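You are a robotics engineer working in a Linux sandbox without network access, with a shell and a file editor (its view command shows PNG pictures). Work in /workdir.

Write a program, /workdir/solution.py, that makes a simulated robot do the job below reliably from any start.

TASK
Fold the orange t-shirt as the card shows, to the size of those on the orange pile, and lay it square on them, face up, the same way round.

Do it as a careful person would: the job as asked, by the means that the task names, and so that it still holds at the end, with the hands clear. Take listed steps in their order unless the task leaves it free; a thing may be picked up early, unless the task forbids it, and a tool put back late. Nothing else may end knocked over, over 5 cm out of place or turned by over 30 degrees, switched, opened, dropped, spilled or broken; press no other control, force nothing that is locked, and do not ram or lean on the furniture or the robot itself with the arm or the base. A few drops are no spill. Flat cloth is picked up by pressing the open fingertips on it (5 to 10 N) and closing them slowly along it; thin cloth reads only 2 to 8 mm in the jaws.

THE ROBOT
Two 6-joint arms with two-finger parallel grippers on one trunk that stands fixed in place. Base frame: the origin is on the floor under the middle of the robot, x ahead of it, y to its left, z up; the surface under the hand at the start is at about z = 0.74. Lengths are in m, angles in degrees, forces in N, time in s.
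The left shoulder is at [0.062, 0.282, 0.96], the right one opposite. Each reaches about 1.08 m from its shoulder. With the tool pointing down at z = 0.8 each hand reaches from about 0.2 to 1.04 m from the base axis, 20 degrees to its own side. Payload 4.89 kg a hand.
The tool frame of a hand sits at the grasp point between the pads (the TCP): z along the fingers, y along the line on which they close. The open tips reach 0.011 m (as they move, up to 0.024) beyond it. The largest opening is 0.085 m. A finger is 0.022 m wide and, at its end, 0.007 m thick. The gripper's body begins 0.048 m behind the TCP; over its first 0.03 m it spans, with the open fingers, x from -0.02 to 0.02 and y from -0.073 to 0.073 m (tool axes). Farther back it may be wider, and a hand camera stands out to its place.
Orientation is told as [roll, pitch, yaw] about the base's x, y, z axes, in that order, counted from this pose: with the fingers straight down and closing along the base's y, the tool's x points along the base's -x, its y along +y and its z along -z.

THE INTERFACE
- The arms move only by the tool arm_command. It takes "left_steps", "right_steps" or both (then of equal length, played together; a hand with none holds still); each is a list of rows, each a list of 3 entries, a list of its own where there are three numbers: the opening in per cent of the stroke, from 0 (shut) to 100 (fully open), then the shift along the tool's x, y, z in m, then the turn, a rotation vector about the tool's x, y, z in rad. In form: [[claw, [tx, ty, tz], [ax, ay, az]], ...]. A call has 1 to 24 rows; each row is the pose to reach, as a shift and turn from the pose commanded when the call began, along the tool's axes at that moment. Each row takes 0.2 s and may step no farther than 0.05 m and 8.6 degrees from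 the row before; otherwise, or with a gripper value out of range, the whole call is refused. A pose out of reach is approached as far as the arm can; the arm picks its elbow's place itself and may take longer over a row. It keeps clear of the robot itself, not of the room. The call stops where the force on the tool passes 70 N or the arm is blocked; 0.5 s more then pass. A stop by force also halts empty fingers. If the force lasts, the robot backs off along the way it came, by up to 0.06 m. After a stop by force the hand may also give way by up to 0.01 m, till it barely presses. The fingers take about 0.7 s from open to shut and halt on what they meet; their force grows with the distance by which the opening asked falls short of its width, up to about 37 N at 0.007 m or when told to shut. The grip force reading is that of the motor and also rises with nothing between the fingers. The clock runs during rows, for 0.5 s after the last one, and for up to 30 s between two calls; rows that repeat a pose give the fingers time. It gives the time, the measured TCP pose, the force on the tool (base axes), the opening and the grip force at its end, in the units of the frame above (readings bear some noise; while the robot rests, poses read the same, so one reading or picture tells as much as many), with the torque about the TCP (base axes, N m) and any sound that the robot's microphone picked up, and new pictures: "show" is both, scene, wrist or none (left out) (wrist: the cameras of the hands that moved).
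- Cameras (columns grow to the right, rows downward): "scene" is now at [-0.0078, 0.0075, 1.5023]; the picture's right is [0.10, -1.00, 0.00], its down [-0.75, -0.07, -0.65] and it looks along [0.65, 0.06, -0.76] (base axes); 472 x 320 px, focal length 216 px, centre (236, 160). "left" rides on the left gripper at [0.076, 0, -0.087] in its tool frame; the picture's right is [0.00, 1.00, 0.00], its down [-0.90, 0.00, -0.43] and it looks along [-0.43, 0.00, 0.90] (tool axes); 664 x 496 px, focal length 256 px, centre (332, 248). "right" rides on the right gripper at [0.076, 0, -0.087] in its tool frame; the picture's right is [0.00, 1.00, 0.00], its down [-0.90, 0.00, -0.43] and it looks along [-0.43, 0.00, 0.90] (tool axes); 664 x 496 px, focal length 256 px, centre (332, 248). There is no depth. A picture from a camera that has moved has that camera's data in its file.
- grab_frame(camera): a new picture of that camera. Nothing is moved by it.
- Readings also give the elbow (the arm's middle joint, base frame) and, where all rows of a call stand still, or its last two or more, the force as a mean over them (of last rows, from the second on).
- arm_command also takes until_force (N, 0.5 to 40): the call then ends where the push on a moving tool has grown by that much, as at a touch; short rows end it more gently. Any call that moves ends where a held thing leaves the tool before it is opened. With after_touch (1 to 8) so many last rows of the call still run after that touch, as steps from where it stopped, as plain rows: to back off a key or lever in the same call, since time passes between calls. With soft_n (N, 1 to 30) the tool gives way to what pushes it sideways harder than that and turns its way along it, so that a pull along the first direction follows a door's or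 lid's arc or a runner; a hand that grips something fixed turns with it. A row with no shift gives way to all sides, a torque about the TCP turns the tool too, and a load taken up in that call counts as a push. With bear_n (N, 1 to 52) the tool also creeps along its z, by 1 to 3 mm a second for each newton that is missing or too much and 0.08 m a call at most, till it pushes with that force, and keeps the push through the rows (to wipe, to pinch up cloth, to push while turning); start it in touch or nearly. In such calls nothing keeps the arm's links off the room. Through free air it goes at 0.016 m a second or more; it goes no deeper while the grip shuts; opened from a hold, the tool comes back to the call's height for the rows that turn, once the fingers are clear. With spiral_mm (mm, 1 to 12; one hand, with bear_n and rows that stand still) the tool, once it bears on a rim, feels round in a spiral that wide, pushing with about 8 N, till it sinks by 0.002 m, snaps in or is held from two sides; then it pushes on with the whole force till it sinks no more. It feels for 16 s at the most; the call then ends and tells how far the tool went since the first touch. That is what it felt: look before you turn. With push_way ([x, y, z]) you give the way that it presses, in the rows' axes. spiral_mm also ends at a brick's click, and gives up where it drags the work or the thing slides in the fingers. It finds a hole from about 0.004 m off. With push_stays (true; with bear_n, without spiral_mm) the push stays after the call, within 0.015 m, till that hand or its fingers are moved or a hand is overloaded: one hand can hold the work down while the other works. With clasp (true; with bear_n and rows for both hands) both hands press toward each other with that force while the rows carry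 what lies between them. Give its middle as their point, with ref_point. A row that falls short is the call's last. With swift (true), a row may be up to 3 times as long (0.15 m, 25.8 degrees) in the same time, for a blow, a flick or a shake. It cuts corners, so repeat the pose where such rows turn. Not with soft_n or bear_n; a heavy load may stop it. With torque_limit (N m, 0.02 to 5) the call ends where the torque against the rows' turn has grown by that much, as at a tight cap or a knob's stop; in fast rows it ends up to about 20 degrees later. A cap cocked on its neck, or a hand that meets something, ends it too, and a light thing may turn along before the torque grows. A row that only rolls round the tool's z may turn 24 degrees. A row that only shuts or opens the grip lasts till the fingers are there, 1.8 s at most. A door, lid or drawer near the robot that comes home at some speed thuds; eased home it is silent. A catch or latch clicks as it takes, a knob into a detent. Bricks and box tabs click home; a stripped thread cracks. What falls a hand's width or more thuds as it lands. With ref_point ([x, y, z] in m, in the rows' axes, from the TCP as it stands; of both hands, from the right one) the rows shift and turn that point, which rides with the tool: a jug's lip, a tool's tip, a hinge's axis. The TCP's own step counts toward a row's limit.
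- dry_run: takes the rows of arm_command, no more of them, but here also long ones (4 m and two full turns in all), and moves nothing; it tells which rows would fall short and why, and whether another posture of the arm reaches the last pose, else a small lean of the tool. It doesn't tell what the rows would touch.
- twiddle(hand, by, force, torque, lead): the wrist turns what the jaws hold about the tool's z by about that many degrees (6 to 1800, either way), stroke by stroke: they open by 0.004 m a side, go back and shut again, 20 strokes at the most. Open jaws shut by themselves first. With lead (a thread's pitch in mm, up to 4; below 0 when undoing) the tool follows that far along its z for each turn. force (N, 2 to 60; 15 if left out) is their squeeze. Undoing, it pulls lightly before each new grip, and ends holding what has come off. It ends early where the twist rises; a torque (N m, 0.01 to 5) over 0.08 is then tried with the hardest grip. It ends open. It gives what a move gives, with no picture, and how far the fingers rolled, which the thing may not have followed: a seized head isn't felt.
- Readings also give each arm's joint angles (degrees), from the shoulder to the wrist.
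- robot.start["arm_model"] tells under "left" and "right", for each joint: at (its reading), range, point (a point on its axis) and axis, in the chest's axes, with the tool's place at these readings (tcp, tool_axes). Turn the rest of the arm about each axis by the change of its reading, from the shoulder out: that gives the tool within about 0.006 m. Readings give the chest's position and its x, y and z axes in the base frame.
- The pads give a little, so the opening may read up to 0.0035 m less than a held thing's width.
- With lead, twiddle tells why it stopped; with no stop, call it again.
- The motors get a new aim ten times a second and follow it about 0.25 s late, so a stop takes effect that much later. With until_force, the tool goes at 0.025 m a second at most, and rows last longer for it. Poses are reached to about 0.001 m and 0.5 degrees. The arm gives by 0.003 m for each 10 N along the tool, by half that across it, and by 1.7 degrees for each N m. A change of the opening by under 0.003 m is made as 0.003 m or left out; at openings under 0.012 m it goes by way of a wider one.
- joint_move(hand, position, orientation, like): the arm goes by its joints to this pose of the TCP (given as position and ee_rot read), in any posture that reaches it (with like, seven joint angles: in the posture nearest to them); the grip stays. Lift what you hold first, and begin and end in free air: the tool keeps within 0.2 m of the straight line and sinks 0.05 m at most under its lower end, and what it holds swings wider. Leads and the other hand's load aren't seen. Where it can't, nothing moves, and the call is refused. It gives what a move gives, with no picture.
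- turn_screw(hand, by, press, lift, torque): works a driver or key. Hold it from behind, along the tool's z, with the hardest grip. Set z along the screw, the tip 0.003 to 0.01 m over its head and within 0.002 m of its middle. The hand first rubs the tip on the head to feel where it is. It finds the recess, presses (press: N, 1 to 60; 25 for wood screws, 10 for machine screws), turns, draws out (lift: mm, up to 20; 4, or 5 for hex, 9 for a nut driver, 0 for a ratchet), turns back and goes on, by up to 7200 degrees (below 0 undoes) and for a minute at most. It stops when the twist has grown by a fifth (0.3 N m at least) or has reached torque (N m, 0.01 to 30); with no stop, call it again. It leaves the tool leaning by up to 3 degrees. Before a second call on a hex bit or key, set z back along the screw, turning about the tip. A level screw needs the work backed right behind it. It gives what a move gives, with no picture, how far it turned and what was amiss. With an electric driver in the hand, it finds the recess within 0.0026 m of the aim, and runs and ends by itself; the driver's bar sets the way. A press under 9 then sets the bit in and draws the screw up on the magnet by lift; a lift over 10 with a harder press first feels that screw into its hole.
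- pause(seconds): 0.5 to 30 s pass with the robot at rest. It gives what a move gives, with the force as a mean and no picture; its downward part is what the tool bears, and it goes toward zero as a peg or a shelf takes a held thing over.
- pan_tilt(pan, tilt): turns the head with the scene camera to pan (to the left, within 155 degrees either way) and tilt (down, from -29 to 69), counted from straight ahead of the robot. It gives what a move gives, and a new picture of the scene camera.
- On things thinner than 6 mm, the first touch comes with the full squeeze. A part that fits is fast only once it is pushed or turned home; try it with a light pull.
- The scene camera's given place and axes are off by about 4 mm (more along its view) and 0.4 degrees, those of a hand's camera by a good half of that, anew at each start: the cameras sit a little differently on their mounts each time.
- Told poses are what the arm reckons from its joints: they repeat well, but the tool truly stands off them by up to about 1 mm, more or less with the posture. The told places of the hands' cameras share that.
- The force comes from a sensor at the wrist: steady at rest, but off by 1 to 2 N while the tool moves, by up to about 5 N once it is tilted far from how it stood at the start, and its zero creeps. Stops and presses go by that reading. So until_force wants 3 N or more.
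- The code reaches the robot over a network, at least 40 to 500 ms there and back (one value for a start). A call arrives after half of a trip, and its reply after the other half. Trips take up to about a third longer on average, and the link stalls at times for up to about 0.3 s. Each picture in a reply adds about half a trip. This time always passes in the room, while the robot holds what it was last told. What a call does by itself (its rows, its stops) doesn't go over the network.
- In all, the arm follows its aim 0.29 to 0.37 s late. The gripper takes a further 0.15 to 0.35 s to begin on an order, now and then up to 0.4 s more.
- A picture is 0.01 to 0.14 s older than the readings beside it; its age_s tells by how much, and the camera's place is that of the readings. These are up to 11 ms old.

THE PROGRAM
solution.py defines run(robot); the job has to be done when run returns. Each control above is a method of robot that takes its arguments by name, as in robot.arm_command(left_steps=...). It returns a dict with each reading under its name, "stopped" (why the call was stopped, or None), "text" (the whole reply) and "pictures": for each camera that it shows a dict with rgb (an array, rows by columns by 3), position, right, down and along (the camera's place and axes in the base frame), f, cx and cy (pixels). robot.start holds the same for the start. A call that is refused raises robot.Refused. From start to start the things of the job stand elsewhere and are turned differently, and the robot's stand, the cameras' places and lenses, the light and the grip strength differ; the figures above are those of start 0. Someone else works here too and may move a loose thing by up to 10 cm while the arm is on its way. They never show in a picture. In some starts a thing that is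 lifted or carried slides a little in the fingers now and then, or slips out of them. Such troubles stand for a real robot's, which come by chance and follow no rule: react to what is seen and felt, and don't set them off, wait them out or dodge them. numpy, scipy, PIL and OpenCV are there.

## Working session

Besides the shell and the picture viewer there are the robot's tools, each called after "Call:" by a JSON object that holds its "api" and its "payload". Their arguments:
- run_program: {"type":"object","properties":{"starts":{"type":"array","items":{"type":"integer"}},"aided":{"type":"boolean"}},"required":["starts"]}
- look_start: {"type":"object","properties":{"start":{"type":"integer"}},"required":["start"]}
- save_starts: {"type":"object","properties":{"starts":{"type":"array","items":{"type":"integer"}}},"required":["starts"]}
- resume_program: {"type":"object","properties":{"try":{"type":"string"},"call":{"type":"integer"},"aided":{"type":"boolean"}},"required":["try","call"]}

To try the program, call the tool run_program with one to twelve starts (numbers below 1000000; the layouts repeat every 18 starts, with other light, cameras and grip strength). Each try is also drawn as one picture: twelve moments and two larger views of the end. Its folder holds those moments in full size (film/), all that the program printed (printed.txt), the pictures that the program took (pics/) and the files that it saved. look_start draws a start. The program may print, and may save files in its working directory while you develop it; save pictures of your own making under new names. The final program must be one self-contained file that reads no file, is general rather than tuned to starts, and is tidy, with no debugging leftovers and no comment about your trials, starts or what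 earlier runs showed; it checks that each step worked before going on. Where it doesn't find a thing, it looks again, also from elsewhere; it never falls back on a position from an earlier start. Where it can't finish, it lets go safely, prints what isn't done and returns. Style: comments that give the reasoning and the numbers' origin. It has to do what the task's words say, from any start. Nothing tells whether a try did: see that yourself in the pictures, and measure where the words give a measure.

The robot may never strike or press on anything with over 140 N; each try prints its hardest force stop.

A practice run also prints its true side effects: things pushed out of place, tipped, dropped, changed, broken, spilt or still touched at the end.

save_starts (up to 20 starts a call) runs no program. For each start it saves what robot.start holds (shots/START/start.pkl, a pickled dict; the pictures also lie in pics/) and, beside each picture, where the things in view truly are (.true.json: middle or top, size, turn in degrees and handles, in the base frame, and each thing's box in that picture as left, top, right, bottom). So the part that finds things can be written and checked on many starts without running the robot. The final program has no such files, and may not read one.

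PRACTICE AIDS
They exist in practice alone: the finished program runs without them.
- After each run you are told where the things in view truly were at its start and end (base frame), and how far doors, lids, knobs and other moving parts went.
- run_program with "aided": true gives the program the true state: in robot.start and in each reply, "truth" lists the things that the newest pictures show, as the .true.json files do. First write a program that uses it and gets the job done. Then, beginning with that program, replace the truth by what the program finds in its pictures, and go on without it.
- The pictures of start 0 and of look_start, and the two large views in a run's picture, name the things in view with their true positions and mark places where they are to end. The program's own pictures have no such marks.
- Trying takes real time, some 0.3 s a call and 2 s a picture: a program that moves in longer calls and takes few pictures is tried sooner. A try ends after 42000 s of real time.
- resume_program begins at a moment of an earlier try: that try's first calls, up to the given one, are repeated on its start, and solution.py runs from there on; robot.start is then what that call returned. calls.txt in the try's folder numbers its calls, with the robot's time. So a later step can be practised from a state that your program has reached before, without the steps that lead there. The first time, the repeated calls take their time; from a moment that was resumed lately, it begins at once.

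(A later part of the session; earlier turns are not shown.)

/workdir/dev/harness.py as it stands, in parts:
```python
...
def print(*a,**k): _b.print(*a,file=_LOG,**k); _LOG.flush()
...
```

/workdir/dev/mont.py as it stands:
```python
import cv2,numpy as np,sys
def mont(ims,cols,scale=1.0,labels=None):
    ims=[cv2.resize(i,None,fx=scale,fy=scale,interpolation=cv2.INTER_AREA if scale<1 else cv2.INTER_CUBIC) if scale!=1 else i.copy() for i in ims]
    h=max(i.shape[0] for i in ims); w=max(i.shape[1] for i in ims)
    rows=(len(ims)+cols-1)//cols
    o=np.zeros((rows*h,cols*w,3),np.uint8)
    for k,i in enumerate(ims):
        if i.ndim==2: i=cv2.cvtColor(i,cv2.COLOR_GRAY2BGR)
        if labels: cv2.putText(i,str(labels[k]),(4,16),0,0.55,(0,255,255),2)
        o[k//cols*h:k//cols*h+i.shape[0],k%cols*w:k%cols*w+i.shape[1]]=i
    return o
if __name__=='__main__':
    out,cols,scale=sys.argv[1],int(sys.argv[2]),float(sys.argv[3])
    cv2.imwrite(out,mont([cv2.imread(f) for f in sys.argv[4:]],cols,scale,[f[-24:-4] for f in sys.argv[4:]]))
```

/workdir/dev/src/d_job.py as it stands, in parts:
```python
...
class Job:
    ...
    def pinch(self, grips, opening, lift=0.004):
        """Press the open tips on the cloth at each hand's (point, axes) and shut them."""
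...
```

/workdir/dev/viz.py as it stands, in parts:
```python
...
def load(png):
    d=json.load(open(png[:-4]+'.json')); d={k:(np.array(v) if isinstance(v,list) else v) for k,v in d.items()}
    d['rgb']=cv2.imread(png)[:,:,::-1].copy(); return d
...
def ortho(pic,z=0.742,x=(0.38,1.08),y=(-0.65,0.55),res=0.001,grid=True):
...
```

Call:
{"api": "run_program", "payload": {"starts": [0,1,2,3,4,5,6,7,8,9,10,11], "aided": true}}

```text
start 0: the program ran to its end; ended at 37 s after 15 calls; force stops 0; side effects: camp tee is still touched; picture: runs/020_start0/film.png
truly, at the start (base frame, m): orange t-shirt middle [0.636, 0.08, 0.751], its own corners (two of the hem, then the upper outer ends) [[0.534, 0.212, 0.742], [0.478, -0.074, 0.742], [0.702, -0.138, 0.741], [0.622, 0.257, 0.741]], the middle of its top edge [0.808, 0.122, 0.742], 54% lying open; folded orange t-shirt middle [0.584, -0.321, 0.771], turned -86.0 degrees; folded orange t-shirt middle [0.597, -0.325, 0.75], turned -88.0 degrees; folding card middle [0.87, -0.339, 0.842], turned -100.0 degrees; lantern stem middle [0.53, 0.616, 0.808], turned -90.0 degrees; teal lantern rib middle [0.732, 0.598, 0.81], turned -180.0 degrees
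truly, at the end (base frame, m): orange t-shirt middle [0.634, 0.095, 0.745], its own corners (two of the hem, then the upper outer ends) [[0.749, 0.332, 0.742], [0.881, 0.007, 0.741], [0.62, -0.171, 0.759], [0.439, 0.282, 0.762]], the middle of its top edge [0.61, 0.087, 0.746], 76% lying open; teal lantern rib middle [0.732, 0.598, 0.81], turned -180.0 degrees; teal lantern rib middle [0.732, 0.636, 0.81], turned -180.0 degrees; rib rack middle [0.735, 0.674, 0.75], turned -90.0 degrees; teal lantern rib middle [0.732, 0.674, 0.81], turned -180.0 degrees; folding card middle [0.87, -0.339, 0.842], turned -100.0 degrees; lantern stem middle [0.53, 0.616, 0.808], turned -90.0 degrees; teal lantern rib middle [0.732, 0.712, 0.81], turned -180.0 degrees; teal lantern rib middle [0.732, 0.75, 0.81], turned -180.0 degrees; stem holder middle [0.53, 0.674, 0.748], turned -90.0 degrees
ERR Trouble('no pinch')

start 1: the program ran to its end; ended at 74 s after 25 calls; force stops 0; side effects: camp tee is still touched; picture: runs/020_start1/film.png
truly, at the start (base frame, m): orange t-shirt middle [0.668, -0.044, 0.751], its own corners (two of the hem, then the upper outer ends) [[0.551, 0.075, 0.742], [0.529, -0.215, 0.742], [0.758, -0.253, 0.741], [0.632, 0.13, 0.741]], the middle of its top edge [0.834, 0.018, 0.742], 54% lying open; folded orange t-shirt middle [0.623, -0.496, 0.771], turned -97.0 degrees; folded orange t-shirt middle [0.632, -0.51, 0.75], turned -99.0 degrees; folding card middle [0.879, -0.483, 0.842], turned -89.0 degrees; teal lantern rib middle [0.732, 0.448, 0.81], turned -180.0 degrees; lantern stem middle [0.53, 0.466, 0.808], turned -90.0 degrees; teal lantern rib middle [0.732, 0.486, 0.81], turned -180.0 degrees
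truly, at the end (base frame, m): orange t-shirt middle [0.668, 0.095, 0.749], its own corners (two of the hem, then the upper outer ends) [[0.837, 0.335, 0.742], [0.948, 0.031, 0.741], [0.637, -0.14, 0.827], [0.449, 0.24, 0.744]], the middle of its top edge [0.47, 0.011, 0.742], 92% lying open; folded orange t-shirt middle [0.623, -0.496, 0.771], turned -97.0 degrees; folded orange t-shirt middle [0.632, -0.51, 0.75], turned -99.0 degrees; folding card middle [0.879, -0.483, 0.842], turned -89.0 degrees; teal lantern rib middle [0.732, 0.448, 0.81], turned -180.0 degrees
ERR Trouble('a hand was stopped on its way or could not reach')

start 2: the program ran to its end; ended at 65 s after 24 calls; force stops 0; side effects: camp tee is still touched; picture: runs/020_start2/film.png
truly, at the start (base frame, m): orange t-shirt middle [0.621, -0.095, 0.751], its own corners (two of the hem, then the upper outer ends) [[0.519, 0.038, 0.742], [0.462, -0.248, 0.742], [0.685, -0.314, 0.741], [0.607, 0.082, 0.741]], the middle of its top edge [0.793, -0.054, 0.742], 54% lying open; folded orange t-shirt middle [0.6, -0.489, 0.771], turned -88.0 degrees; folded orange t-shirt middle [0.61, -0.495, 0.75], turned -91.0 degrees; folding card middle [0.851, -0.498, 0.842], turned -87.0 degrees; lantern stem middle [0.53, 0.466, 0.808], turned -90.0 degrees; teal lantern rib middle [0.732, 0.448, 0.81], turned -180.0 degrees; teal lantern rib middle [0.732, 0.486, 0.81], turned -180.0 degrees; teal lantern rib middle [0.732, 0.524, 0.81], turned -180.0 degrees; stem holder middle [0.53, 0.524, 0.748], turned -90.0 degrees; teal lantern rib middle [0.732, 0.562, 0.81], turned -180.0 degrees
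truly, at the end (base frame, m): orange t-shirt middle [0.666, 0.096, 0.745], its own corners (two of the hem, then the upper outer ends) [[0.847, 0.343, 0.742], [0.934, 0.036, 0.74], [0.65, -0.119, 0.741], [0.524, 0.27, 0.746]], the middle of its top edge [0.467, 0.02, 0.742], 91% lying open; folded orange t-shirt middle [0.6, -0.489, 0.771], turned -88.0 degrees; folded orange t-shirt middle [0.61, -0.495, 0.75], turned -91.0 degrees; folding card middle [0.851, -0.498, 0.842], turned -87.0 degrees
ERR Trouble('no pinch')

start 3: the program ran to its end; ended at 181 s after 72 calls; force stops 0; side effects: none; picture: runs/020_start3/film.png
truly, at the start (base frame, m): orange t-shirt middle [0.698, 0.018, 0.751], its own corners (two of the hem, then the upper outer ends) [[0.65, 0.178, 0.742], [0.495, -0.069, 0.742], [0.68, -0.209, 0.741], [0.748, 0.188, 0.741]], the middle of its top edge [0.874, -0.005, 0.742], 54% lying open; folded orange t-shirt middle [0.584, -0.383, 0.771], turned -92.0 degrees; folded orange t-shirt middle [0.593, -0.393, 0.75], turned -94.0 degrees; lantern stem middle [0.53, 0.516, 0.808], turned -90.0 degrees; teal lantern rib middle [0.732, 0.498, 0.81], turned -180.0 degrees; teal lantern rib middle [0.732, 0.536, 0.81], turned -180.0 degrees; folding card middle [0.852, -0.467, 0.842], turned -88.0 degrees; teal lantern rib middle [0.732, 0.574, 0.81], turned -180.0 degrees; stem holder middle [0.53, 0.574, 0.748], turned -90.0 degrees
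truly, at the end (base frame, m): orange t-shirt middle [0.588, -0.383, 0.793], its own corners (two of the hem, then the upper outer ends) [[0.678, -0.295, 0.826], [0.669, -0.476, 0.809], [0.599, -0.353, 0.795], [0.642, -0.344, 0.789]], the middle of its top edge [0.651, -0.379, 0.804], 28% lying open; folded orange t-shirt middle [0.584, -0.383, 0.771], turned -92.0 degrees; folding card middle [0.852, -0.467, 0.842], turned -88.0 degrees; folded orange t-shirt middle [0.593, -0.393, 0.75], turned -94.0 degrees

start 4: the program ran to its end; ended at 170 s after 69 calls; force stops 0; side effects: none; picture: runs/020_start4/film.png
truly, at the start (base frame, m): orange t-shirt middle [0.691, -0.023, 0.751], its own corners (two of the hem, then the upper outer ends) [[0.613, 0.125, 0.742], [0.509, -0.147, 0.742], [0.718, -0.249, 0.741], [0.707, 0.154, 0.741]], the middle of its top edge [0.868, -0.011, 0.742], 54% lying open; teal lantern rib middle [0.732, 0.498, 0.81], turned -180.0 degrees; teal lantern rib middle [0.732, 0.536, 0.81], turned -180.0 degrees; folded orange t-shirt middle [0.623, -0.459, 0.771], turned -78.0 degrees; teal lantern rib middle [0.732, 0.574, 0.81], turned -180.0 degrees; folded orange t-shirt middle [0.637, -0.458, 0.75], turned -81.0 degrees; folding card middle [0.895, -0.405, 0.842], turned -91.0 degrees; teal lantern rib middle [0.732, 0.612, 0.81], turned -180.0 degrees; lantern stem middle [0.53, 0.516, 0.808], turned -90.0 degrees; rib rack middle [0.735, 0.574, 0.75], turned -90.0 degrees; teal lantern rib middle [0.732, 0.65, 0.81], turned -180.0 degrees; stem holder middle [0.53, 0.574, 0.748], turned -90.0 degrees
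truly, at the end (base frame, m): orange t-shirt middle [0.62, -0.457, 0.795], its own corners (two of the hem, then the upper outer ends) [[0.663, -0.382, 0.812], [0.734, -0.527, 0.808], [0.668, -0.519, 0.79], [0.584, -0.431, 0.789]], the middle of its top edge [0.694, -0.414, 0.817], 28% lying open; folded orange t-shirt middle [0.623, -0.459, 0.771], turned -78.0 degrees; folded orange t-shirt middle [0.637, -0.458, 0.75], turned -81.0 degrees; folding card middle [0.895, -0.405, 0.842], turned -91.0 degrees

start 5: the program ran to its end; ended at 204 s after 74 calls; force stops 0; side effects: none; picture: runs/020_start5/film.png
truly, at the start (base frame, m): orange t-shirt middle [0.666, 0.007, 0.751], its own corners (two of the hem, then the upper outer ends) [[0.588, 0.155, 0.742], [0.483, -0.116, 0.742], [0.691, -0.219, 0.741], [0.682, 0.184, 0.741]], the middle of its top edge [0.842, 0.018, 0.742], 54% lying open; teal lantern rib middle [0.732, 0.498, 0.81], turned -180.0 degrees; teal lantern rib middle [0.732, 0.536, 0.81], turned -180.0 degrees; folded orange t-shirt middle [0.589, -0.372, 0.771], turned -91.0 degrees; folded orange t-shirt middle [0.598, -0.381, 0.75], turned -94.0 degrees; teal lantern rib middle [0.732, 0.574, 0.81], turned -180.0 degrees; lantern stem middle [0.53, 0.516, 0.808], turned -90.0 degrees; teal lantern rib middle [0.732, 0.612, 0.81], turned -180.0 degrees; rib rack middle [0.735, 0.574, 0.75], turned -90.0 degrees; teal lantern rib middle [0.732, 0.65, 0.81], turned -180.0 degrees; stem holder middle [0.53, 0.574, 0.748], turned -90.0 degrees; folding card middle [0.856, -0.459, 0.842], turned -86.0 degrees
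truly, at the end (base frame, m): orange t-shirt middle [0.491, -0.363, 0.729], its own corners (two of the hem, then the upper outer ends) [[0.646, -0.294, 0.792], [0.635, -0.447, 0.795], [0.389, -0.4, 0.637], [0.388, -0.319, 0.653]], the middle of its top edge [0.431, -0.351, 0.571], 36% lying open; folded orange t-shirt middle [0.589, -0.372, 0.771], turned -91.0 degrees; folded orange t-shirt middle [0.598, -0.381, 0.75], turned -94.0 degrees; folding card middle [0.856, -0.459, 0.842], turned -86.0 degrees

start 6: the program ran to its end; ended at 43 s after 15 calls; force stops 0; side effects: camp tee is still touched; picture: runs/020_start6/film.png
truly, at the start (base frame, m): orange t-shirt middle [0.657, 0.009, 0.751], its own corners (two of the hem, then the upper outer ends) [[0.533, 0.12, 0.742], [0.53, -0.171, 0.742], [0.761, -0.194, 0.741], [0.611, 0.18, 0.741]], the middle of its top edge [0.819, 0.081, 0.742], 54% lying open; folded orange t-shirt middle [0.587, -0.451, 0.771], turned -93.0 degrees; folded orange t-shirt middle [0.596, -0.462, 0.75], turned -96.0 degrees; lantern stem middle [0.53, 0.516, 0.808], turned -90.0 degrees; folding card middle [0.848, -0.395, 0.842], turned -89.0 degrees; teal lantern rib middle [0.732, 0.498, 0.81], turned -180.0 degrees; teal lantern rib middle [0.732, 0.536, 0.81], turned -180.0 degrees; stem holder middle [0.53, 0.574, 0.748], turned -90.0 degrees
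truly, at the end (base frame, m): orange t-shirt middle [0.627, 0.084, 0.745], its own corners (two of the hem, then the upper outer ends) [[0.758, 0.313, 0.742], [0.869, 0.001, 0.741], [0.611, -0.168, 0.755], [0.438, 0.278, 0.76]], the middle of its top edge [0.609, 0.08, 0.746], 74% lying open; teal lantern rib middle [0.732, 0.498, 0.81], turned -180.0 degrees; teal lantern rib middle [0.732, 0.536, 0.81], turned -180.0 degrees; rib rack middle [0.735, 0.574, 0.75], turned -90.0 degrees; teal lantern rib middle [0.732, 0.574, 0.81], turned -180.0 degrees; teal lantern rib middle [0.732, 0.612, 0.81], turned -180.0 degrees; lantern stem middle [0.53, 0.516, 0.808], turned -90.0 degrees; teal lantern rib middle [0.732, 0.65, 0.81], turned -180.0 degrees; stem holder middle [0.53, 0.574, 0.748], turned -90.0 degrees; folding card middle [0.848, -0.395, 0.842], turned -89.0 degrees
ERR Trouble('no pinch')

start 7: the program ran to its end; ended at 133 s after 49 calls; force stops 0; side effects: camp tee is still touched; picture: runs/020_start7/film.png
truly, at the start (base frame, m): orange t-shirt middle [0.634, -0.062, 0.751], its own corners (two of the hem, then the upper outer ends) [[0.531, 0.069, 0.742], [0.478, -0.218, 0.742], [0.702, -0.28, 0.741], [0.618, 0.115, 0.741]], the middle of its top edge [0.806, -0.018, 0.742], 54% lying open; folded orange t-shirt middle [0.628, -0.55, 0.771], turned -90.0 degrees; folded orange t-shirt middle [0.637, -0.558, 0.75], turned -93.0 degrees; lantern stem middle [0.53, 0.416, 0.808], turned -90.0 degrees; teal lantern rib middle [0.732, 0.398, 0.81], turned -180.0 degrees
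truly, at the end (base frame, m): orange t-shirt middle [0.681, 0.002, 0.749], its own corners (two of the hem, then the upper outer ends) [[0.917, 0.069, 0.764], [0.923, -0.057, 0.763], [0.544, -0.018, 0.753], [0.536, 0.005, 0.767]], the middle of its top edge [0.467, -0.023, 0.742], 48% lying open; teal lantern rib middle [0.732, 0.398, 0.81], turned -180.0 degrees; teal lantern rib middle [0.732, 0.436, 0.81], turned -180.0 degrees; folding card middle [0.875, -0.481, 0.842], turned -89.0 degrees; rib rack middle [0.735, 0.474, 0.75], turned -90.0 degrees; teal lantern rib middle [0.732, 0.474, 0.81], turned -180.0 degrees
ERR Trouble('no pinch')

start 8: the program ran to its end; ended at 65 s after 25 calls; force stops 0; side effects: camp tee is still touched; picture: runs/020_start8/film.png
truly, at the start (base frame, m): orange t-shirt middle [0.682, 0.01, 0.751], its own corners (two of the hem, then the upper outer ends) [[0.602, 0.157, 0.742], [0.502, -0.117, 0.742], [0.712, -0.215, 0.741], [0.696, 0.187, 0.741]], the middle of its top edge [0.859, 0.025, 0.742], 54% lying open; folded orange t-shirt middle [0.589, -0.38, 0.771], turned -92.0 degrees; folding card middle [0.847, -0.446, 0.842], turned -90.0 degrees; folded orange t-shirt middle [0.598, -0.389, 0.75], turned -94.0 degrees; lantern stem middle [0.53, 0.516, 0.808], turned -90.0 degrees; teal lantern rib middle [0.732, 0.498, 0.81], turned -180.0 degrees
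truly, at the end (base frame, m): orange t-shirt middle [0.696, 0.114, 0.745], its own corners (two of the hem, then the upper outer ends) [[0.791, 0.336, 0.741], [0.908, 0.044, 0.741], [0.638, -0.08, 0.741], [0.491, 0.225, 0.741]], the middle of its top edge [0.498, 0.036, 0.742], 84% lying open; folded orange t-shirt middle [0.589, -0.38, 0.771], turned -92.0 degrees; folded orange t-shirt middle [0.598, -0.389, 0.75], turned -94.0 degrees; folding card middle [0.847, -0.446, 0.842], turned -90.0 degrees
ERR Trouble('no pinch')

start 9: the program ran to its end; ended at 133 s after 48 calls; force stops 0; side effects: camp tee is still touched; picture: runs/020_start9/film.png
truly, at the start (base frame, m): orange t-shirt middle [0.682, 0.113, 0.751], its own corners (two of the hem, then the upper outer ends) [[0.553, 0.219, 0.742], [0.563, -0.072, 0.742], [0.795, -0.085, 0.741], [0.628, 0.282, 0.741]], the middle of its top edge [0.84, 0.193, 0.742], 54% lying open; teal lantern rib middle [0.732, 0.598, 0.81], turned -180.0 degrees; folded orange t-shirt middle [0.596, -0.308, 0.771], turned -91.0 degrees; lantern stem middle [0.53, 0.616, 0.808], turned -90.0 degrees; teal lantern rib middle [0.732, 0.636, 0.81], turned -180.0 degrees; folded orange t-shirt middle [0.605, -0.318, 0.75], turned -94.0 degrees; folding card middle [0.863, -0.253, 0.842], turned -86.0 degrees; teal lantern rib middle [0.732, 0.674, 0.81], turned -180.0 degrees; teal lantern rib middle [0.732, 0.712, 0.81], turned -180.0 degrees; rib rack middle [0.735, 0.674, 0.75], turned -90.0 degrees; stem holder middle [0.53, 0.674, 0.748], turned -90.0 degrees; teal lantern rib middle [0.732, 0.75, 0.81], turned -180.0 degrees
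truly, at the end (base frame, m): orange t-shirt middle [0.669, 0.036, 0.75], its own corners (two of the hem, then the upper outer ends) [[0.848, 0.145, 0.754], [0.852, -0.004, 0.758], [0.579, 0.004, 0.752], [0.567, 0.022, 0.78]], the middle of its top edge [0.462, -0.016, 0.742], 39% lying open; folding card middle [0.863, -0.253, 0.842], turned -86.0 degrees; folded orange t-shirt middle [0.596, -0.308, 0.771], turned -91.0 degrees; folded orange t-shirt middle [0.605, -0.318, 0.75], turned -94.0 degrees
ERR Trouble('no pinch')

start 10: the program ran to its end; ended at 72 s after 25 calls; force stops 0; side effects: camp tee is still touched; picture: runs/020_start10/film.png
truly, at the start (base frame, m): orange t-shirt middle [0.637, -0.089, 0.751], its own corners (two of the hem, then the upper outer ends) [[0.542, 0.049, 0.742], [0.47, -0.234, 0.742], [0.69, -0.31, 0.741], [0.632, 0.089, 0.741]], the middle of its top edge [0.811, -0.056, 0.742], 54% lying open; folded orange t-shirt middle [0.579, -0.465, 0.771], turned -90.0 degrees; folded orange t-shirt middle [0.589, -0.473, 0.75], turned -93.0 degrees; lantern stem middle [0.53, 0.466, 0.808], turned -90.0 degrees; teal lantern rib middle [0.732, 0.448, 0.81], turned -180.0 degrees; teal lantern rib middle [0.732, 0.486, 0.81], turned -180.0 degrees; folding card middle [0.875, -0.462, 0.842], turned -89.0 degrees
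truly, at the end (base frame, m): orange t-shirt middle [0.69, 0.1, 0.745], its own corners (two of the hem, then the upper outer ends) [[0.859, 0.324, 0.749], [0.956, 0.043, 0.741], [0.684, -0.116, 0.74], [0.54, 0.271, 0.741]], the middle of its top edge [0.493, 0.022, 0.742], 89% lying open; folded orange t-shirt middle [0.579, -0.465, 0.771], turned -90.0 degrees; folded orange t-shirt middle [0.589, -0.473, 0.75], turned -93.0 degrees; folding card middle [0.875, -0.462, 0.842], turned -89.0 degrees
ERR Trouble('no pinch')

start 11: the program ran to its end; ended at 186 s after 70 calls; force stops 0; side effects: none; picture: runs/020_start11/film.png
truly, at the start (base frame, m): orange t-shirt middle [0.686, 0.032, 0.751], its own corners (two of the hem, then the upper outer ends) [[0.609, 0.18, 0.742], [0.503, -0.091, 0.742], [0.711, -0.194, 0.741], [0.703, 0.209, 0.741]], the middle of its top edge [0.862, 0.043, 0.742], 54% lying open; folded orange t-shirt middle [0.628, -0.371, 0.771], turned -87.0 degrees; folded orange t-shirt middle [0.639, -0.377, 0.75], turned -89.0 degrees; folding card middle [0.887, -0.436, 0.842], turned -89.0 degrees; teal lantern rib middle [0.732, 0.498, 0.81], turned -180.0 degrees; lantern stem middle [0.53, 0.516, 0.808], turned -90.0 degrees; teal lantern rib middle [0.732, 0.536, 0.81], turned -180.0 degrees
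truly, at the end (base frame, m): orange t-shirt middle [0.531, -0.371, 0.764], its own corners (two of the hem, then the upper outer ends) [[0.654, -0.283, 0.795], [0.685, -0.465, 0.812], [0.417, -0.32, 0.748], [0.401, -0.385, 0.727]], the middle of its top edge [0.414, -0.376, 0.64], 34% lying open; folded orange t-shirt middle [0.628, -0.372, 0.771], turned -87.0 degrees; folded orange t-shirt middle [0.639, -0.377, 0.75], turned -89.0 degrees; folding card middle [0.887, -0.436, 0.842], turned -89.0 degrees
```

```bash
cd /workdir/dev; python sh2.py '020_start*' o2:3 4 0.7; cat > lg.py <<'E'
"""compact view of pinches etc: lg.py run [starts]"""
import sys,re,glob
for R in sorted(glob.glob('/workdir/runs/%s_start*'%sys.argv[1]),key=lambda s:int(s.split('start')[-1])):
    if len(sys.argv)>2 and R.split('start')[-1] not in sys.argv[2:]: continue
    out=[]; prev=None
    for l in open(R+'/log.txt'):
        if l.startswith('#'):
            w=re.findall(r' w([\d.]+)',l); z=re.findall(r'[lr] \[[^,]+, [^,]+, ([^\]]+)\]',l); F=re.findall(r'F\[[^,]+, [^,]+, ([^\]]+)\]',l)
            if "'bear_n': 7" in l and ' n1 ' in l: out.append('%s pinch(%s)'%(l.split()[0],'/'.join('%.1f'%(1000*float(x)) for x in w)))
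            last=l.split()[:4]
        elif '>>' in l: out.append(last[0]+' >>'+l.strip()[3:130])
        elif l.startswith('   truth'):
            t=re.search(r"'top_z': ([\d.]+)",l).group(1)
            if not out or out[-1]!='z'+t: out.append('z'+t)
        elif l.split(' ')[0] in('strip','pack','note'): out.append('['+re.sub(r'(\.\d{3})\d+',r'\1',l.strip())+']')
    print(R.split('_')[-1],last[3],'s:',' '.join(out))
E
python lg.py 020
```

```text
10
start0 527 s: z0.792 #6 pinch(4.1/4.1) z0.77 #15 pinch(0.0/2.0)
start1 1296 s: z0.792 #6 pinch(4.0/4.8) z0.77 #15 pinch(4.0/2.3) z0.763 #24 pinch(5.7/3.6) #25 >>stopped in row 5 (left hand): the held thing left the tool; the commanded pose is now the measured one ['stopped in row 5 (left
start2 959 s: z0.792 #6 pinch(3.2/3.2) z0.765 #15 pinch(2.5/2.5) z0.769 #24 pinch(0.8/1.5)
start3 2654 s: z0.792 #6 pinch(3.2/4.0) z0.766 #15 pinch(4.0/5.6) z0.76 #24 pinch(3.2/1.6) z0.771 #32 pinch(2.4/3.2) z0.796 [strip [0.486 0.010] 21.839 0.482 0.227] z0.795 [strip [ 0.447 -0.002] 1.300 0.477 0.221] #49 pinch(1.6/2.0) z0.788 [pack [ 0.457 -0.002] 0.971 0.249 0.233] z0.786 [pack [ 0.379 -0.007] -0.062 0.200 0.237] z0.786 z0.838
start4 2461 s: z0.792 #6 pinch(4.0/2.6) z0.765 #15 pinch(5.0/6.3) z0.781 #24 pinch(2.3/1.7) z0.777 #32 pinch(3.3/2.0) z0.786 [strip [0.483 0.019 ] 21.942 0.473 0.229] z0.785 [strip [ 0.440 -0.003] 1.798 0.474 0.230] #47 pinch(2.3/2.0) z0.8 [pack [0.446 0.001] -0.102 0.254 0.227] z0.797 [pack [ 0.373 -0.008] 0.171 0.200 0.229] z0.797 z0.84
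start5 2613 s: z0.792 #6 pinch(3.5/2.7) z0.766 #15 pinch(3.1/4.3) z0.771 #24 pinch(2.3/1.6) z0.779 #32 pinch(2.3/2.3) z0.786 [strip [0.452 0.009] 20.944 0.494 0.200] z0.784 [strip [ 0.441 -0.000] 0.800 0.497 0.200] #50 pinch(3.1/1.6) z0.8 [pack [ 0.428 -0.004 ] -0.232 0.258 0.219] z0.795 [pack [ 0.370 -0.005] -0.029 0.202 0.221] z0.795 z0.814
start6 728 s: z0.792 #6 pinch(3.2/4.4) z0.77 #15 pinch(0.0/2.3)
start7 1938 s: z0.792 #7 pinch(3.5/2.7) z0.769 #16 pinch(1.5/2.0) z0.76 #25 pinch(2.5/3.2) z0.781 #33 pinch(3.2/1.5) z0.793 [strip [ 0.433 -0.013] 17.251 0.499 0.208] z0.792 [strip [ 0.445 -0.008] 2.741 0.496 0.197] #49 pinch(0.0/1.5)
start8 1074 s: z0.792 #6 pinch(3.6/3.6) z0.767 #15 pinch(3.1/3.1) z0.76 #25 pinch(1.6/0.0)
start9 2056 s: z0.792 #6 pinch(4.0/4.4) z0.767 #15 pinch(1.6/2.4) z0.766 #24 pinch(3.2/5.2) z0.785 #32 pinch(6.4/4.4) z0.785 [strip [0.478 0.076] 20.173 0.452 0.170] z0.785 [strip [0.440 0.001] 9.446 0.448 0.170] #48 pinch(1.6/0.0)
start10 1190 s: z0.792 #7 pinch(4.6/4.6) z0.769 #16 pinch(2.3/2.3) z0.776 #25 pinch(1.9/0.0)
start11 2890 s: z0.792 #6 pinch(3.4/4.9) z0.769 #15 pinch(2.3/1.9) z0.764 #24 pinch(2.7/2.7) z0.781 #32 pinch(5.3/5.3) z0.782 [strip [0.475 0.032] 20.324 0.470 0.192] z0.785 [strip [ 0.440 -0.002] 0.668 0.470 0.191] #49 pinch(1.5/3.0) z0.8 [pack [ 0.428  -0.009] 0.199 0.236 0.217] z0.8 [pack [ 0.373 -0.005] 0.097 0.182 0.210] z0.8 z0.826
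```

View /workdir/dev/out/a.png

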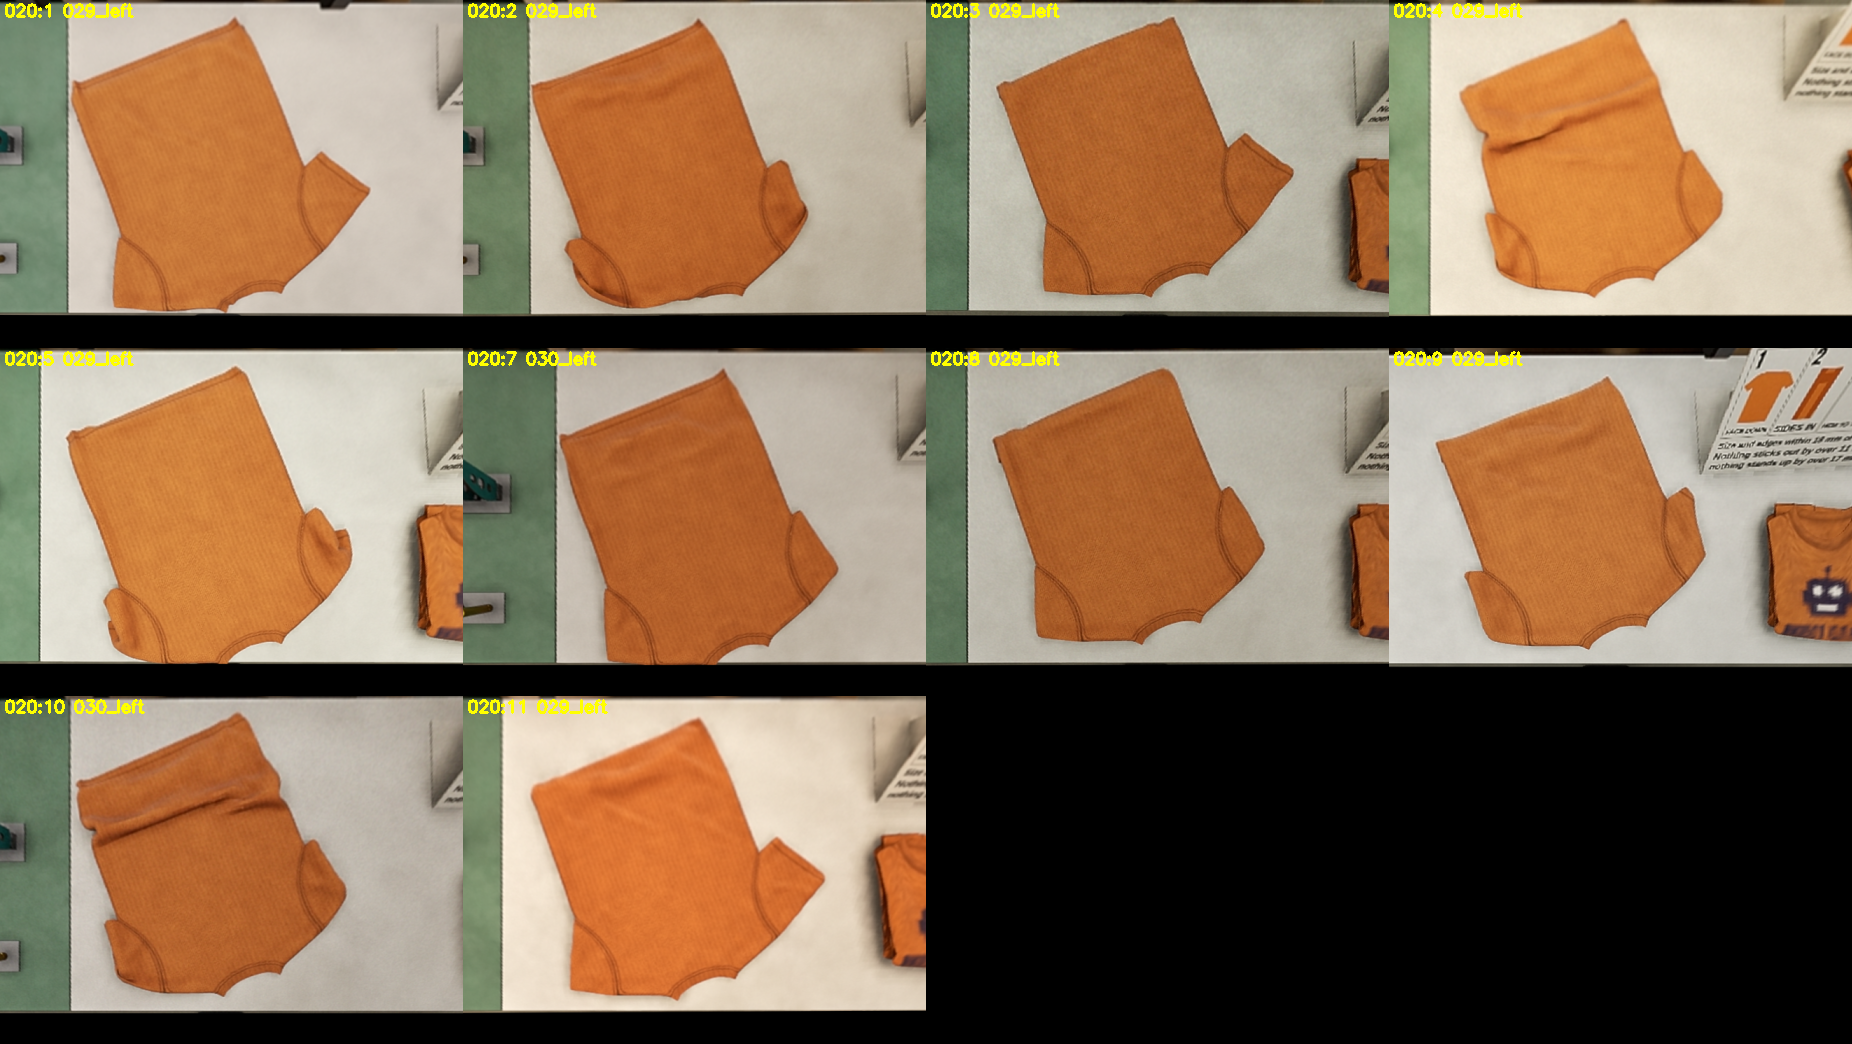

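```bash
cd /workdir/dev; python - <<'E'
import glob,cv2,numpy as np
from viz import load,ortho
from mont import mont
ims=[];lab=[]
for s in (3,4,5,11):
    f=[x for x in sorted(glob.glob('/workdir/runs/020_start%d/pics/*.png'%s)) if '/000_' not in x]
    L=[x for x in f if 'left' in x]
    for x in (L[1],L[3],L[4]): ims.append(ortho(load(x),x=(0.40,1.0),y=(-0.2,0.4),res=0.0015,grid=False)); lab.append('%d %s'%(s,x[-12:-4]))
    ims.append(ortho(load(L[6]),x=(0.38,0.74),y=(-0.18,0.18),res=0.0009,grid=False)); lab.append('%d %s'%(s,L[6][-12:-4]))
    ims.append(ortho(load(f[-1]),z=0.79,x=(0.40,0.80),y=(-0.62,-0.22),res=0.001,grid=False)); lab.append('%d %s'%(s,f[-1][-12:-4]))
cv2.imwrite('out/a.png',mont(ims,5,1,lab))
E
```

```text
(no output)
```

View /workdir/dev/out/a.png

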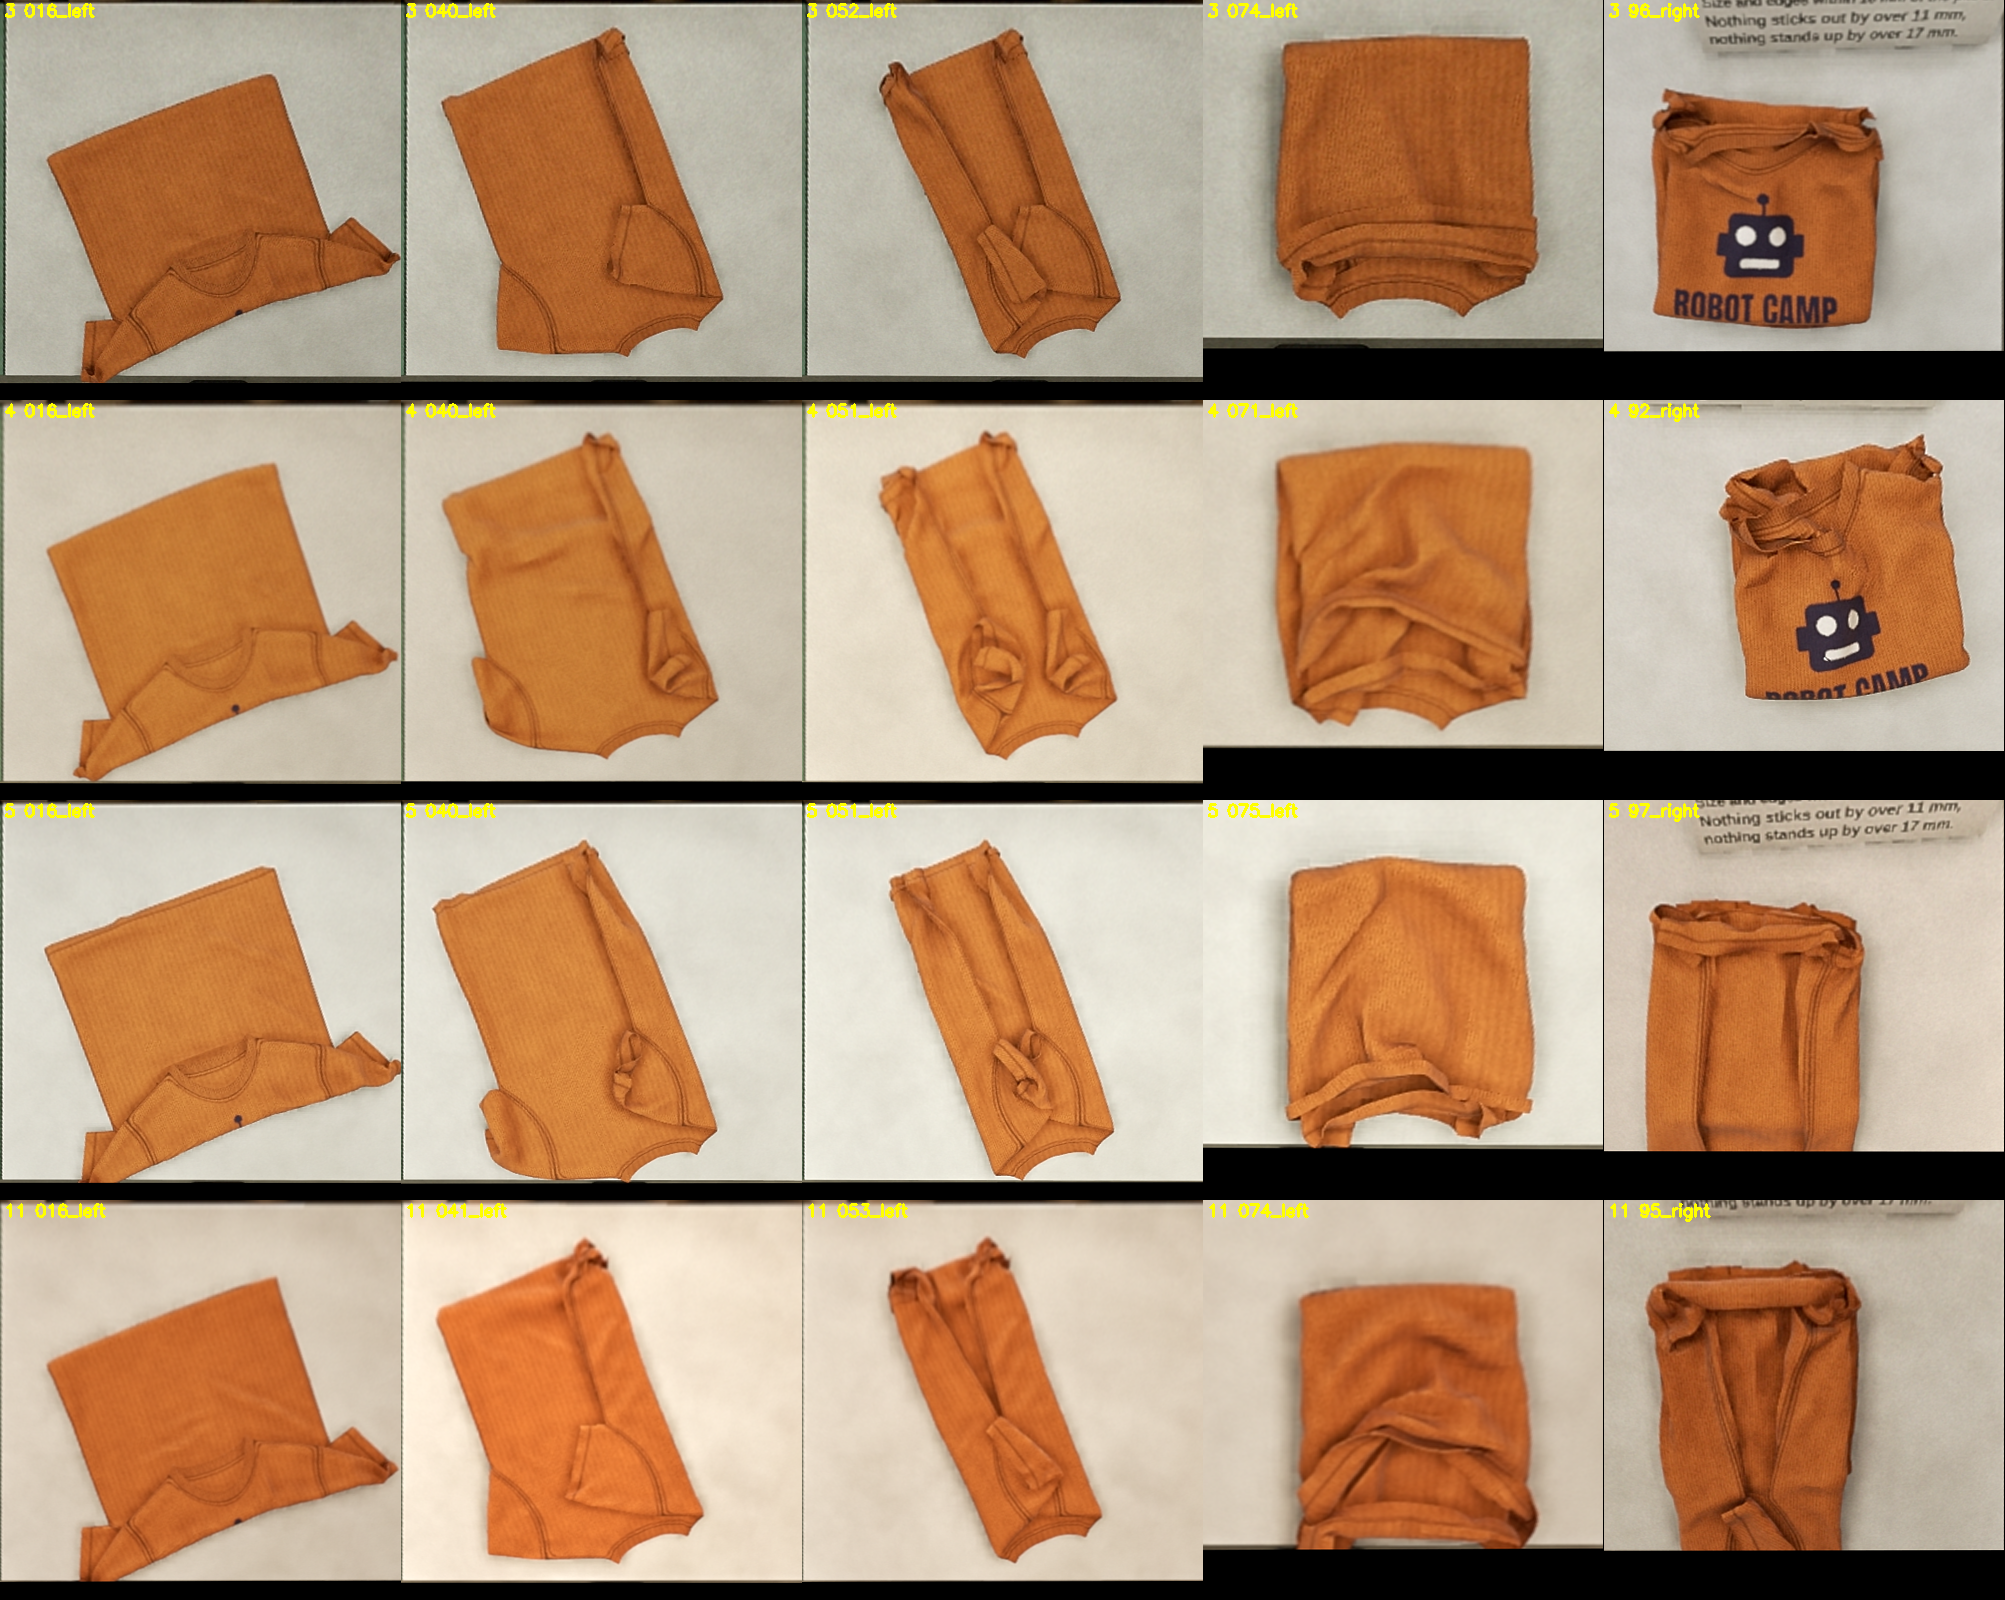

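```bash
cd /workdir/dev; sed -n 50,72p ../runs/020_start3/calls.txt; tail -22 ../runs/020_start3/log.txt | cut -c1-250; grep -h 'g3[0-9]' ../runs/020_start{4,5,11}/log.txt | grep -v bear | awk '{print $1,$NF,$(NF-1)}' | tr '\n' ';'
```

```text
50 129.8 s arm_command
51 131.4 s arm_command
52 133.1 s arm_command
53 137.3 s arm_command
54 137.3 s grab_frame
55 141.7 s arm_command
56 143.0 s arm_command
57 144.3 s arm_command
58 146.3 s arm_command
59 147.4 s arm_command
60 151.6 s arm_command
61 151.6 s grab_frame
62 151.8 s grab_frame
63 156.9 s arm_command
64 160.5 s arm_command
65 166.0 s arm_command
66 166.9 s arm_command
67 171.9 s arm_command
68 174.9 s arm_command
69 177.3 s arm_command
70 181.0 s arm_command
71 181.1 s grab_frame
72 181.2 s grab_frame
#53 t137.3 real 2088 n17  | l [0.661, 0.1307, 1.2081] [-0.1, -2.9, 0.1] F[0.3, -0.1, -0.4] w0.0852 g0 | r [0.6601, -0.4005, 1.0976] [0.2, 0.1, 0.1] F[-0.7, 0.9, -0.2] w0.0852 g0
   truth {'centre': [0.589, 0.004, 0.752], 'corners': [[0.692, 0.11, 0.759], [0.471, 0.096, 0.747], [0.482, -0.107, 0.746], [0.697, -0.101, 0.762]], 'top_z': 0.788, 'own_corners': [[0.476, 0.079, 0.76], [0.502, -0.093, 0.756], [0.565, 0.036, 0.75], [
pack [ 0.4571 -0.0025] 0.9715471267700195 0.2490163267199616 0.2332651721454394
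#55 t141.7 real 2101 n17  | l [0.6065, 0.0782, 0.7753] [0.0, 0.0, -88.8] F[0.5, -0.2, 2.1] w0.0252 g1 | r [0.6085, -0.0777, 0.7746] [-0.1, -0.2, 91.0] F[0.2, -0.2, 0.9] w0.0260 g0
#56 t143.0 real 2127 n3 {'bear_n': 4} | l [0.6064, 0.0781, 0.7742] [0.0, 0.0, -88.8] F[0.6, 0.1, 3.0] w0.0252 g0 | r [0.6081, -0.0778, 0.7736] [-0.2, -0.2, 91.0] F[0.4, -0.8, 2.2] w0.0260 g0
#57 t144.3 real 2156 n3 {'bear_n': 4} | l [0.6067, 0.0781, 0.774] [0.0, 0.0, -88.8] F[0.4, 0.2, 4.0] w0.0252 g0 | r [0.6084, -0.0777, 0.7725] [-0.2, -0.2, 91.0] F[0.5, -0.5, 3.4] w0.0260 g0
#58 t146.3 real 2210 n6 {'bear_n': 4} | l [0.5309, 0.0705, 0.7738] [0.2, -0.1, -90.1] F[2.0, 0.3, 3.6] w0.0252 g0 | r [0.5306, -0.0856, 0.7722] [-0.2, -0.3, 89.9] F[0.9, 0.9, 4.2] w0.0260 g0
#59 t147.4 real 2228 n2  | l [0.5308, 0.0708, 0.8224] [0.0, -0.1, -90.2] F[0.2, -0.1, -0.5] w0.0252 g0 | r [0.5297, -0.0856, 0.8201] [-0.1, -0.3, 89.9] F[0.1, 0.4, -0.1] w0.0260 g0
#60 t151.6 real 2234 n17  | l [0.6605, 0.1307, 1.2093] [-0.1, -3.0, 0.0] F[0.2, 0.2, -0.4] w0.0852 g0 | r [0.6593, -0.401, 1.0995] [0.3, -0.2, 0.1] F[0.0, 0.5, -0.1] w0.0852 g0
   truth {'centre': [0.513, -0.003, 0.751], 'corners': [[0.4, 0.099, 0.772], [0.404, -0.111, 0.742], [0.619, -0.111, 0.762], [0.619, 0.101, 0.757]], 'top_z': 0.786, 'own_corners': [[0.399, 0.078, 0.751], [0.424, -0.099, 0.755], [0.49, 0.029, 0.75], [
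pack [ 0.3797 -0.0073] -0.06243133544921875 0.20039627051289255 0.23719998191969016
   truth {'centre': [0.513, -0.003, 0.751], 'corners': [[0.4, 0.099, 0.772], [0.404, -0.111, 0.742], [0.619, -0.111, 0.762], [0.619, 0.101, 0.757]], 'top_z': 0.786, 'own_corners': [[0.399, 0.078, 0.751], [0.424, -0.099, 0.755], [0.49, 0.029, 0.75], [
#63 t156.9 real 2248 n21  | l [0.4101, 0.0766, 0.7558] [-39.9, 15.7, 77.3] F[1.2, 0.7, -1.5] w0.0852 g0 | r [0.4091, -0.0901, 0.7556] [-39.3, -14.2, 101.2] F[2.0, 0.8, -3.3] w0.0852 g0
#64 t160.5 real 2300 n3  | l [0.4098, 0.0766, 0.765] [-40.4, 15.8, 77.2] F[1.2, 1.4, 9.0] w0.0068 g23 | r [0.4093, -0.0892, 0.7653] [-40.3, -14.2, 101.5] F[4.0, 1.2, 5.9] w0.0064 g30
#65 t166.0 real 2379 n24  | l [0.4542, -0.2927, 1.0489] [-0.3, 20.1, 87.1] F[0.3, 1.0, 0.0] w0.0040 g38 | r [0.4452, -0.4587, 1.0487] [-0.2, -17.9, 87.5] F[0.8, 0.7, -0.9] w0.0052 g25
#66 t166.9 real 2392 n1  | l [0.4542, -0.293, 1.0487] [-0.3, 20.1, 87.2] F[0.1, 0.8, -0.1] w0.0040 g39 | r [0.4454, -0.4583, 1.0487] [-0.2, -18.0, 87.5] F[1.0, 0.8, -1.0] w0.0052 g26
#67 t171.9 real 2498 n21  | l [0.6655, -0.3034, 0.8188] [-0.4, 20.4, 87.1] F[-1.7, 1.4, 12.3] w0.0040 g39 | r [0.6559, -0.4695, 0.8178] [-0.1, -17.9, 87.4] F[-1.7, -0.7, 16.0] w0.0052 g25
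#68 t174.9 real 2584 n1  | l [0.6673, -0.3028, 0.8216] [-0.5, 20.5, 87.2] F[0.5, 0.5, 0.4] w0.0464 g0 | r [0.6569, -0.4692, 0.8204] [-0.1, -18.0, 87.4] F[0.5, 0.5, -0.5] w0.0464 g0
#69 t177.3 real 2648 n8  | l [0.6761, -0.2766, 0.936] [0.1, 20.1, 87.4] F[0.4, 0.7, 0.5] w0.0468 g0 | r [0.6648, -0.4939, 0.9373] [-0.2, -18.0, 87.4] F[0.0, -0.2, -0.9] w0.0464 g0
#70 t181.0 real 2654 n14  | l [0.6605, 0.1303, 1.2109] [0.1, -3.0, -0.1] F[0.4, 0.3, -0.4] w0.0852 g0 | r [0.6605, -0.3998, 1.0996] [0.1, 0.1, 0.0] F[-0.5, 0.6, -0.3] w0.0852 g0
   truth {'centre': [0.588, -0.383, 0.793], 'corners': [[0.488, -0.272, 0.796], [0.484, -0.487, 0.785], [0.695, -0.48, 0.788], [0.711, -0.284, 0.794]], 'top_z': 0.838, 'own_corners': [[0.678, -0.295, 0.826], [0.669, -0.476, 0.809], [0.599, -0.353, 0.
   truth {'centre': [0.588, -0.383, 0.793], 'corners': [[0.488, -0.272, 0.796], [0.484, -0.487, 0.785], [0.695, -0.48, 0.788], [0.711, -0.284, 0.794]], 'top_z': 0.838, 'own_corners': [[0.678, -0.295, 0.826], [0.669, -0.476, 0.809], [0.599, -0.353, 0.
```

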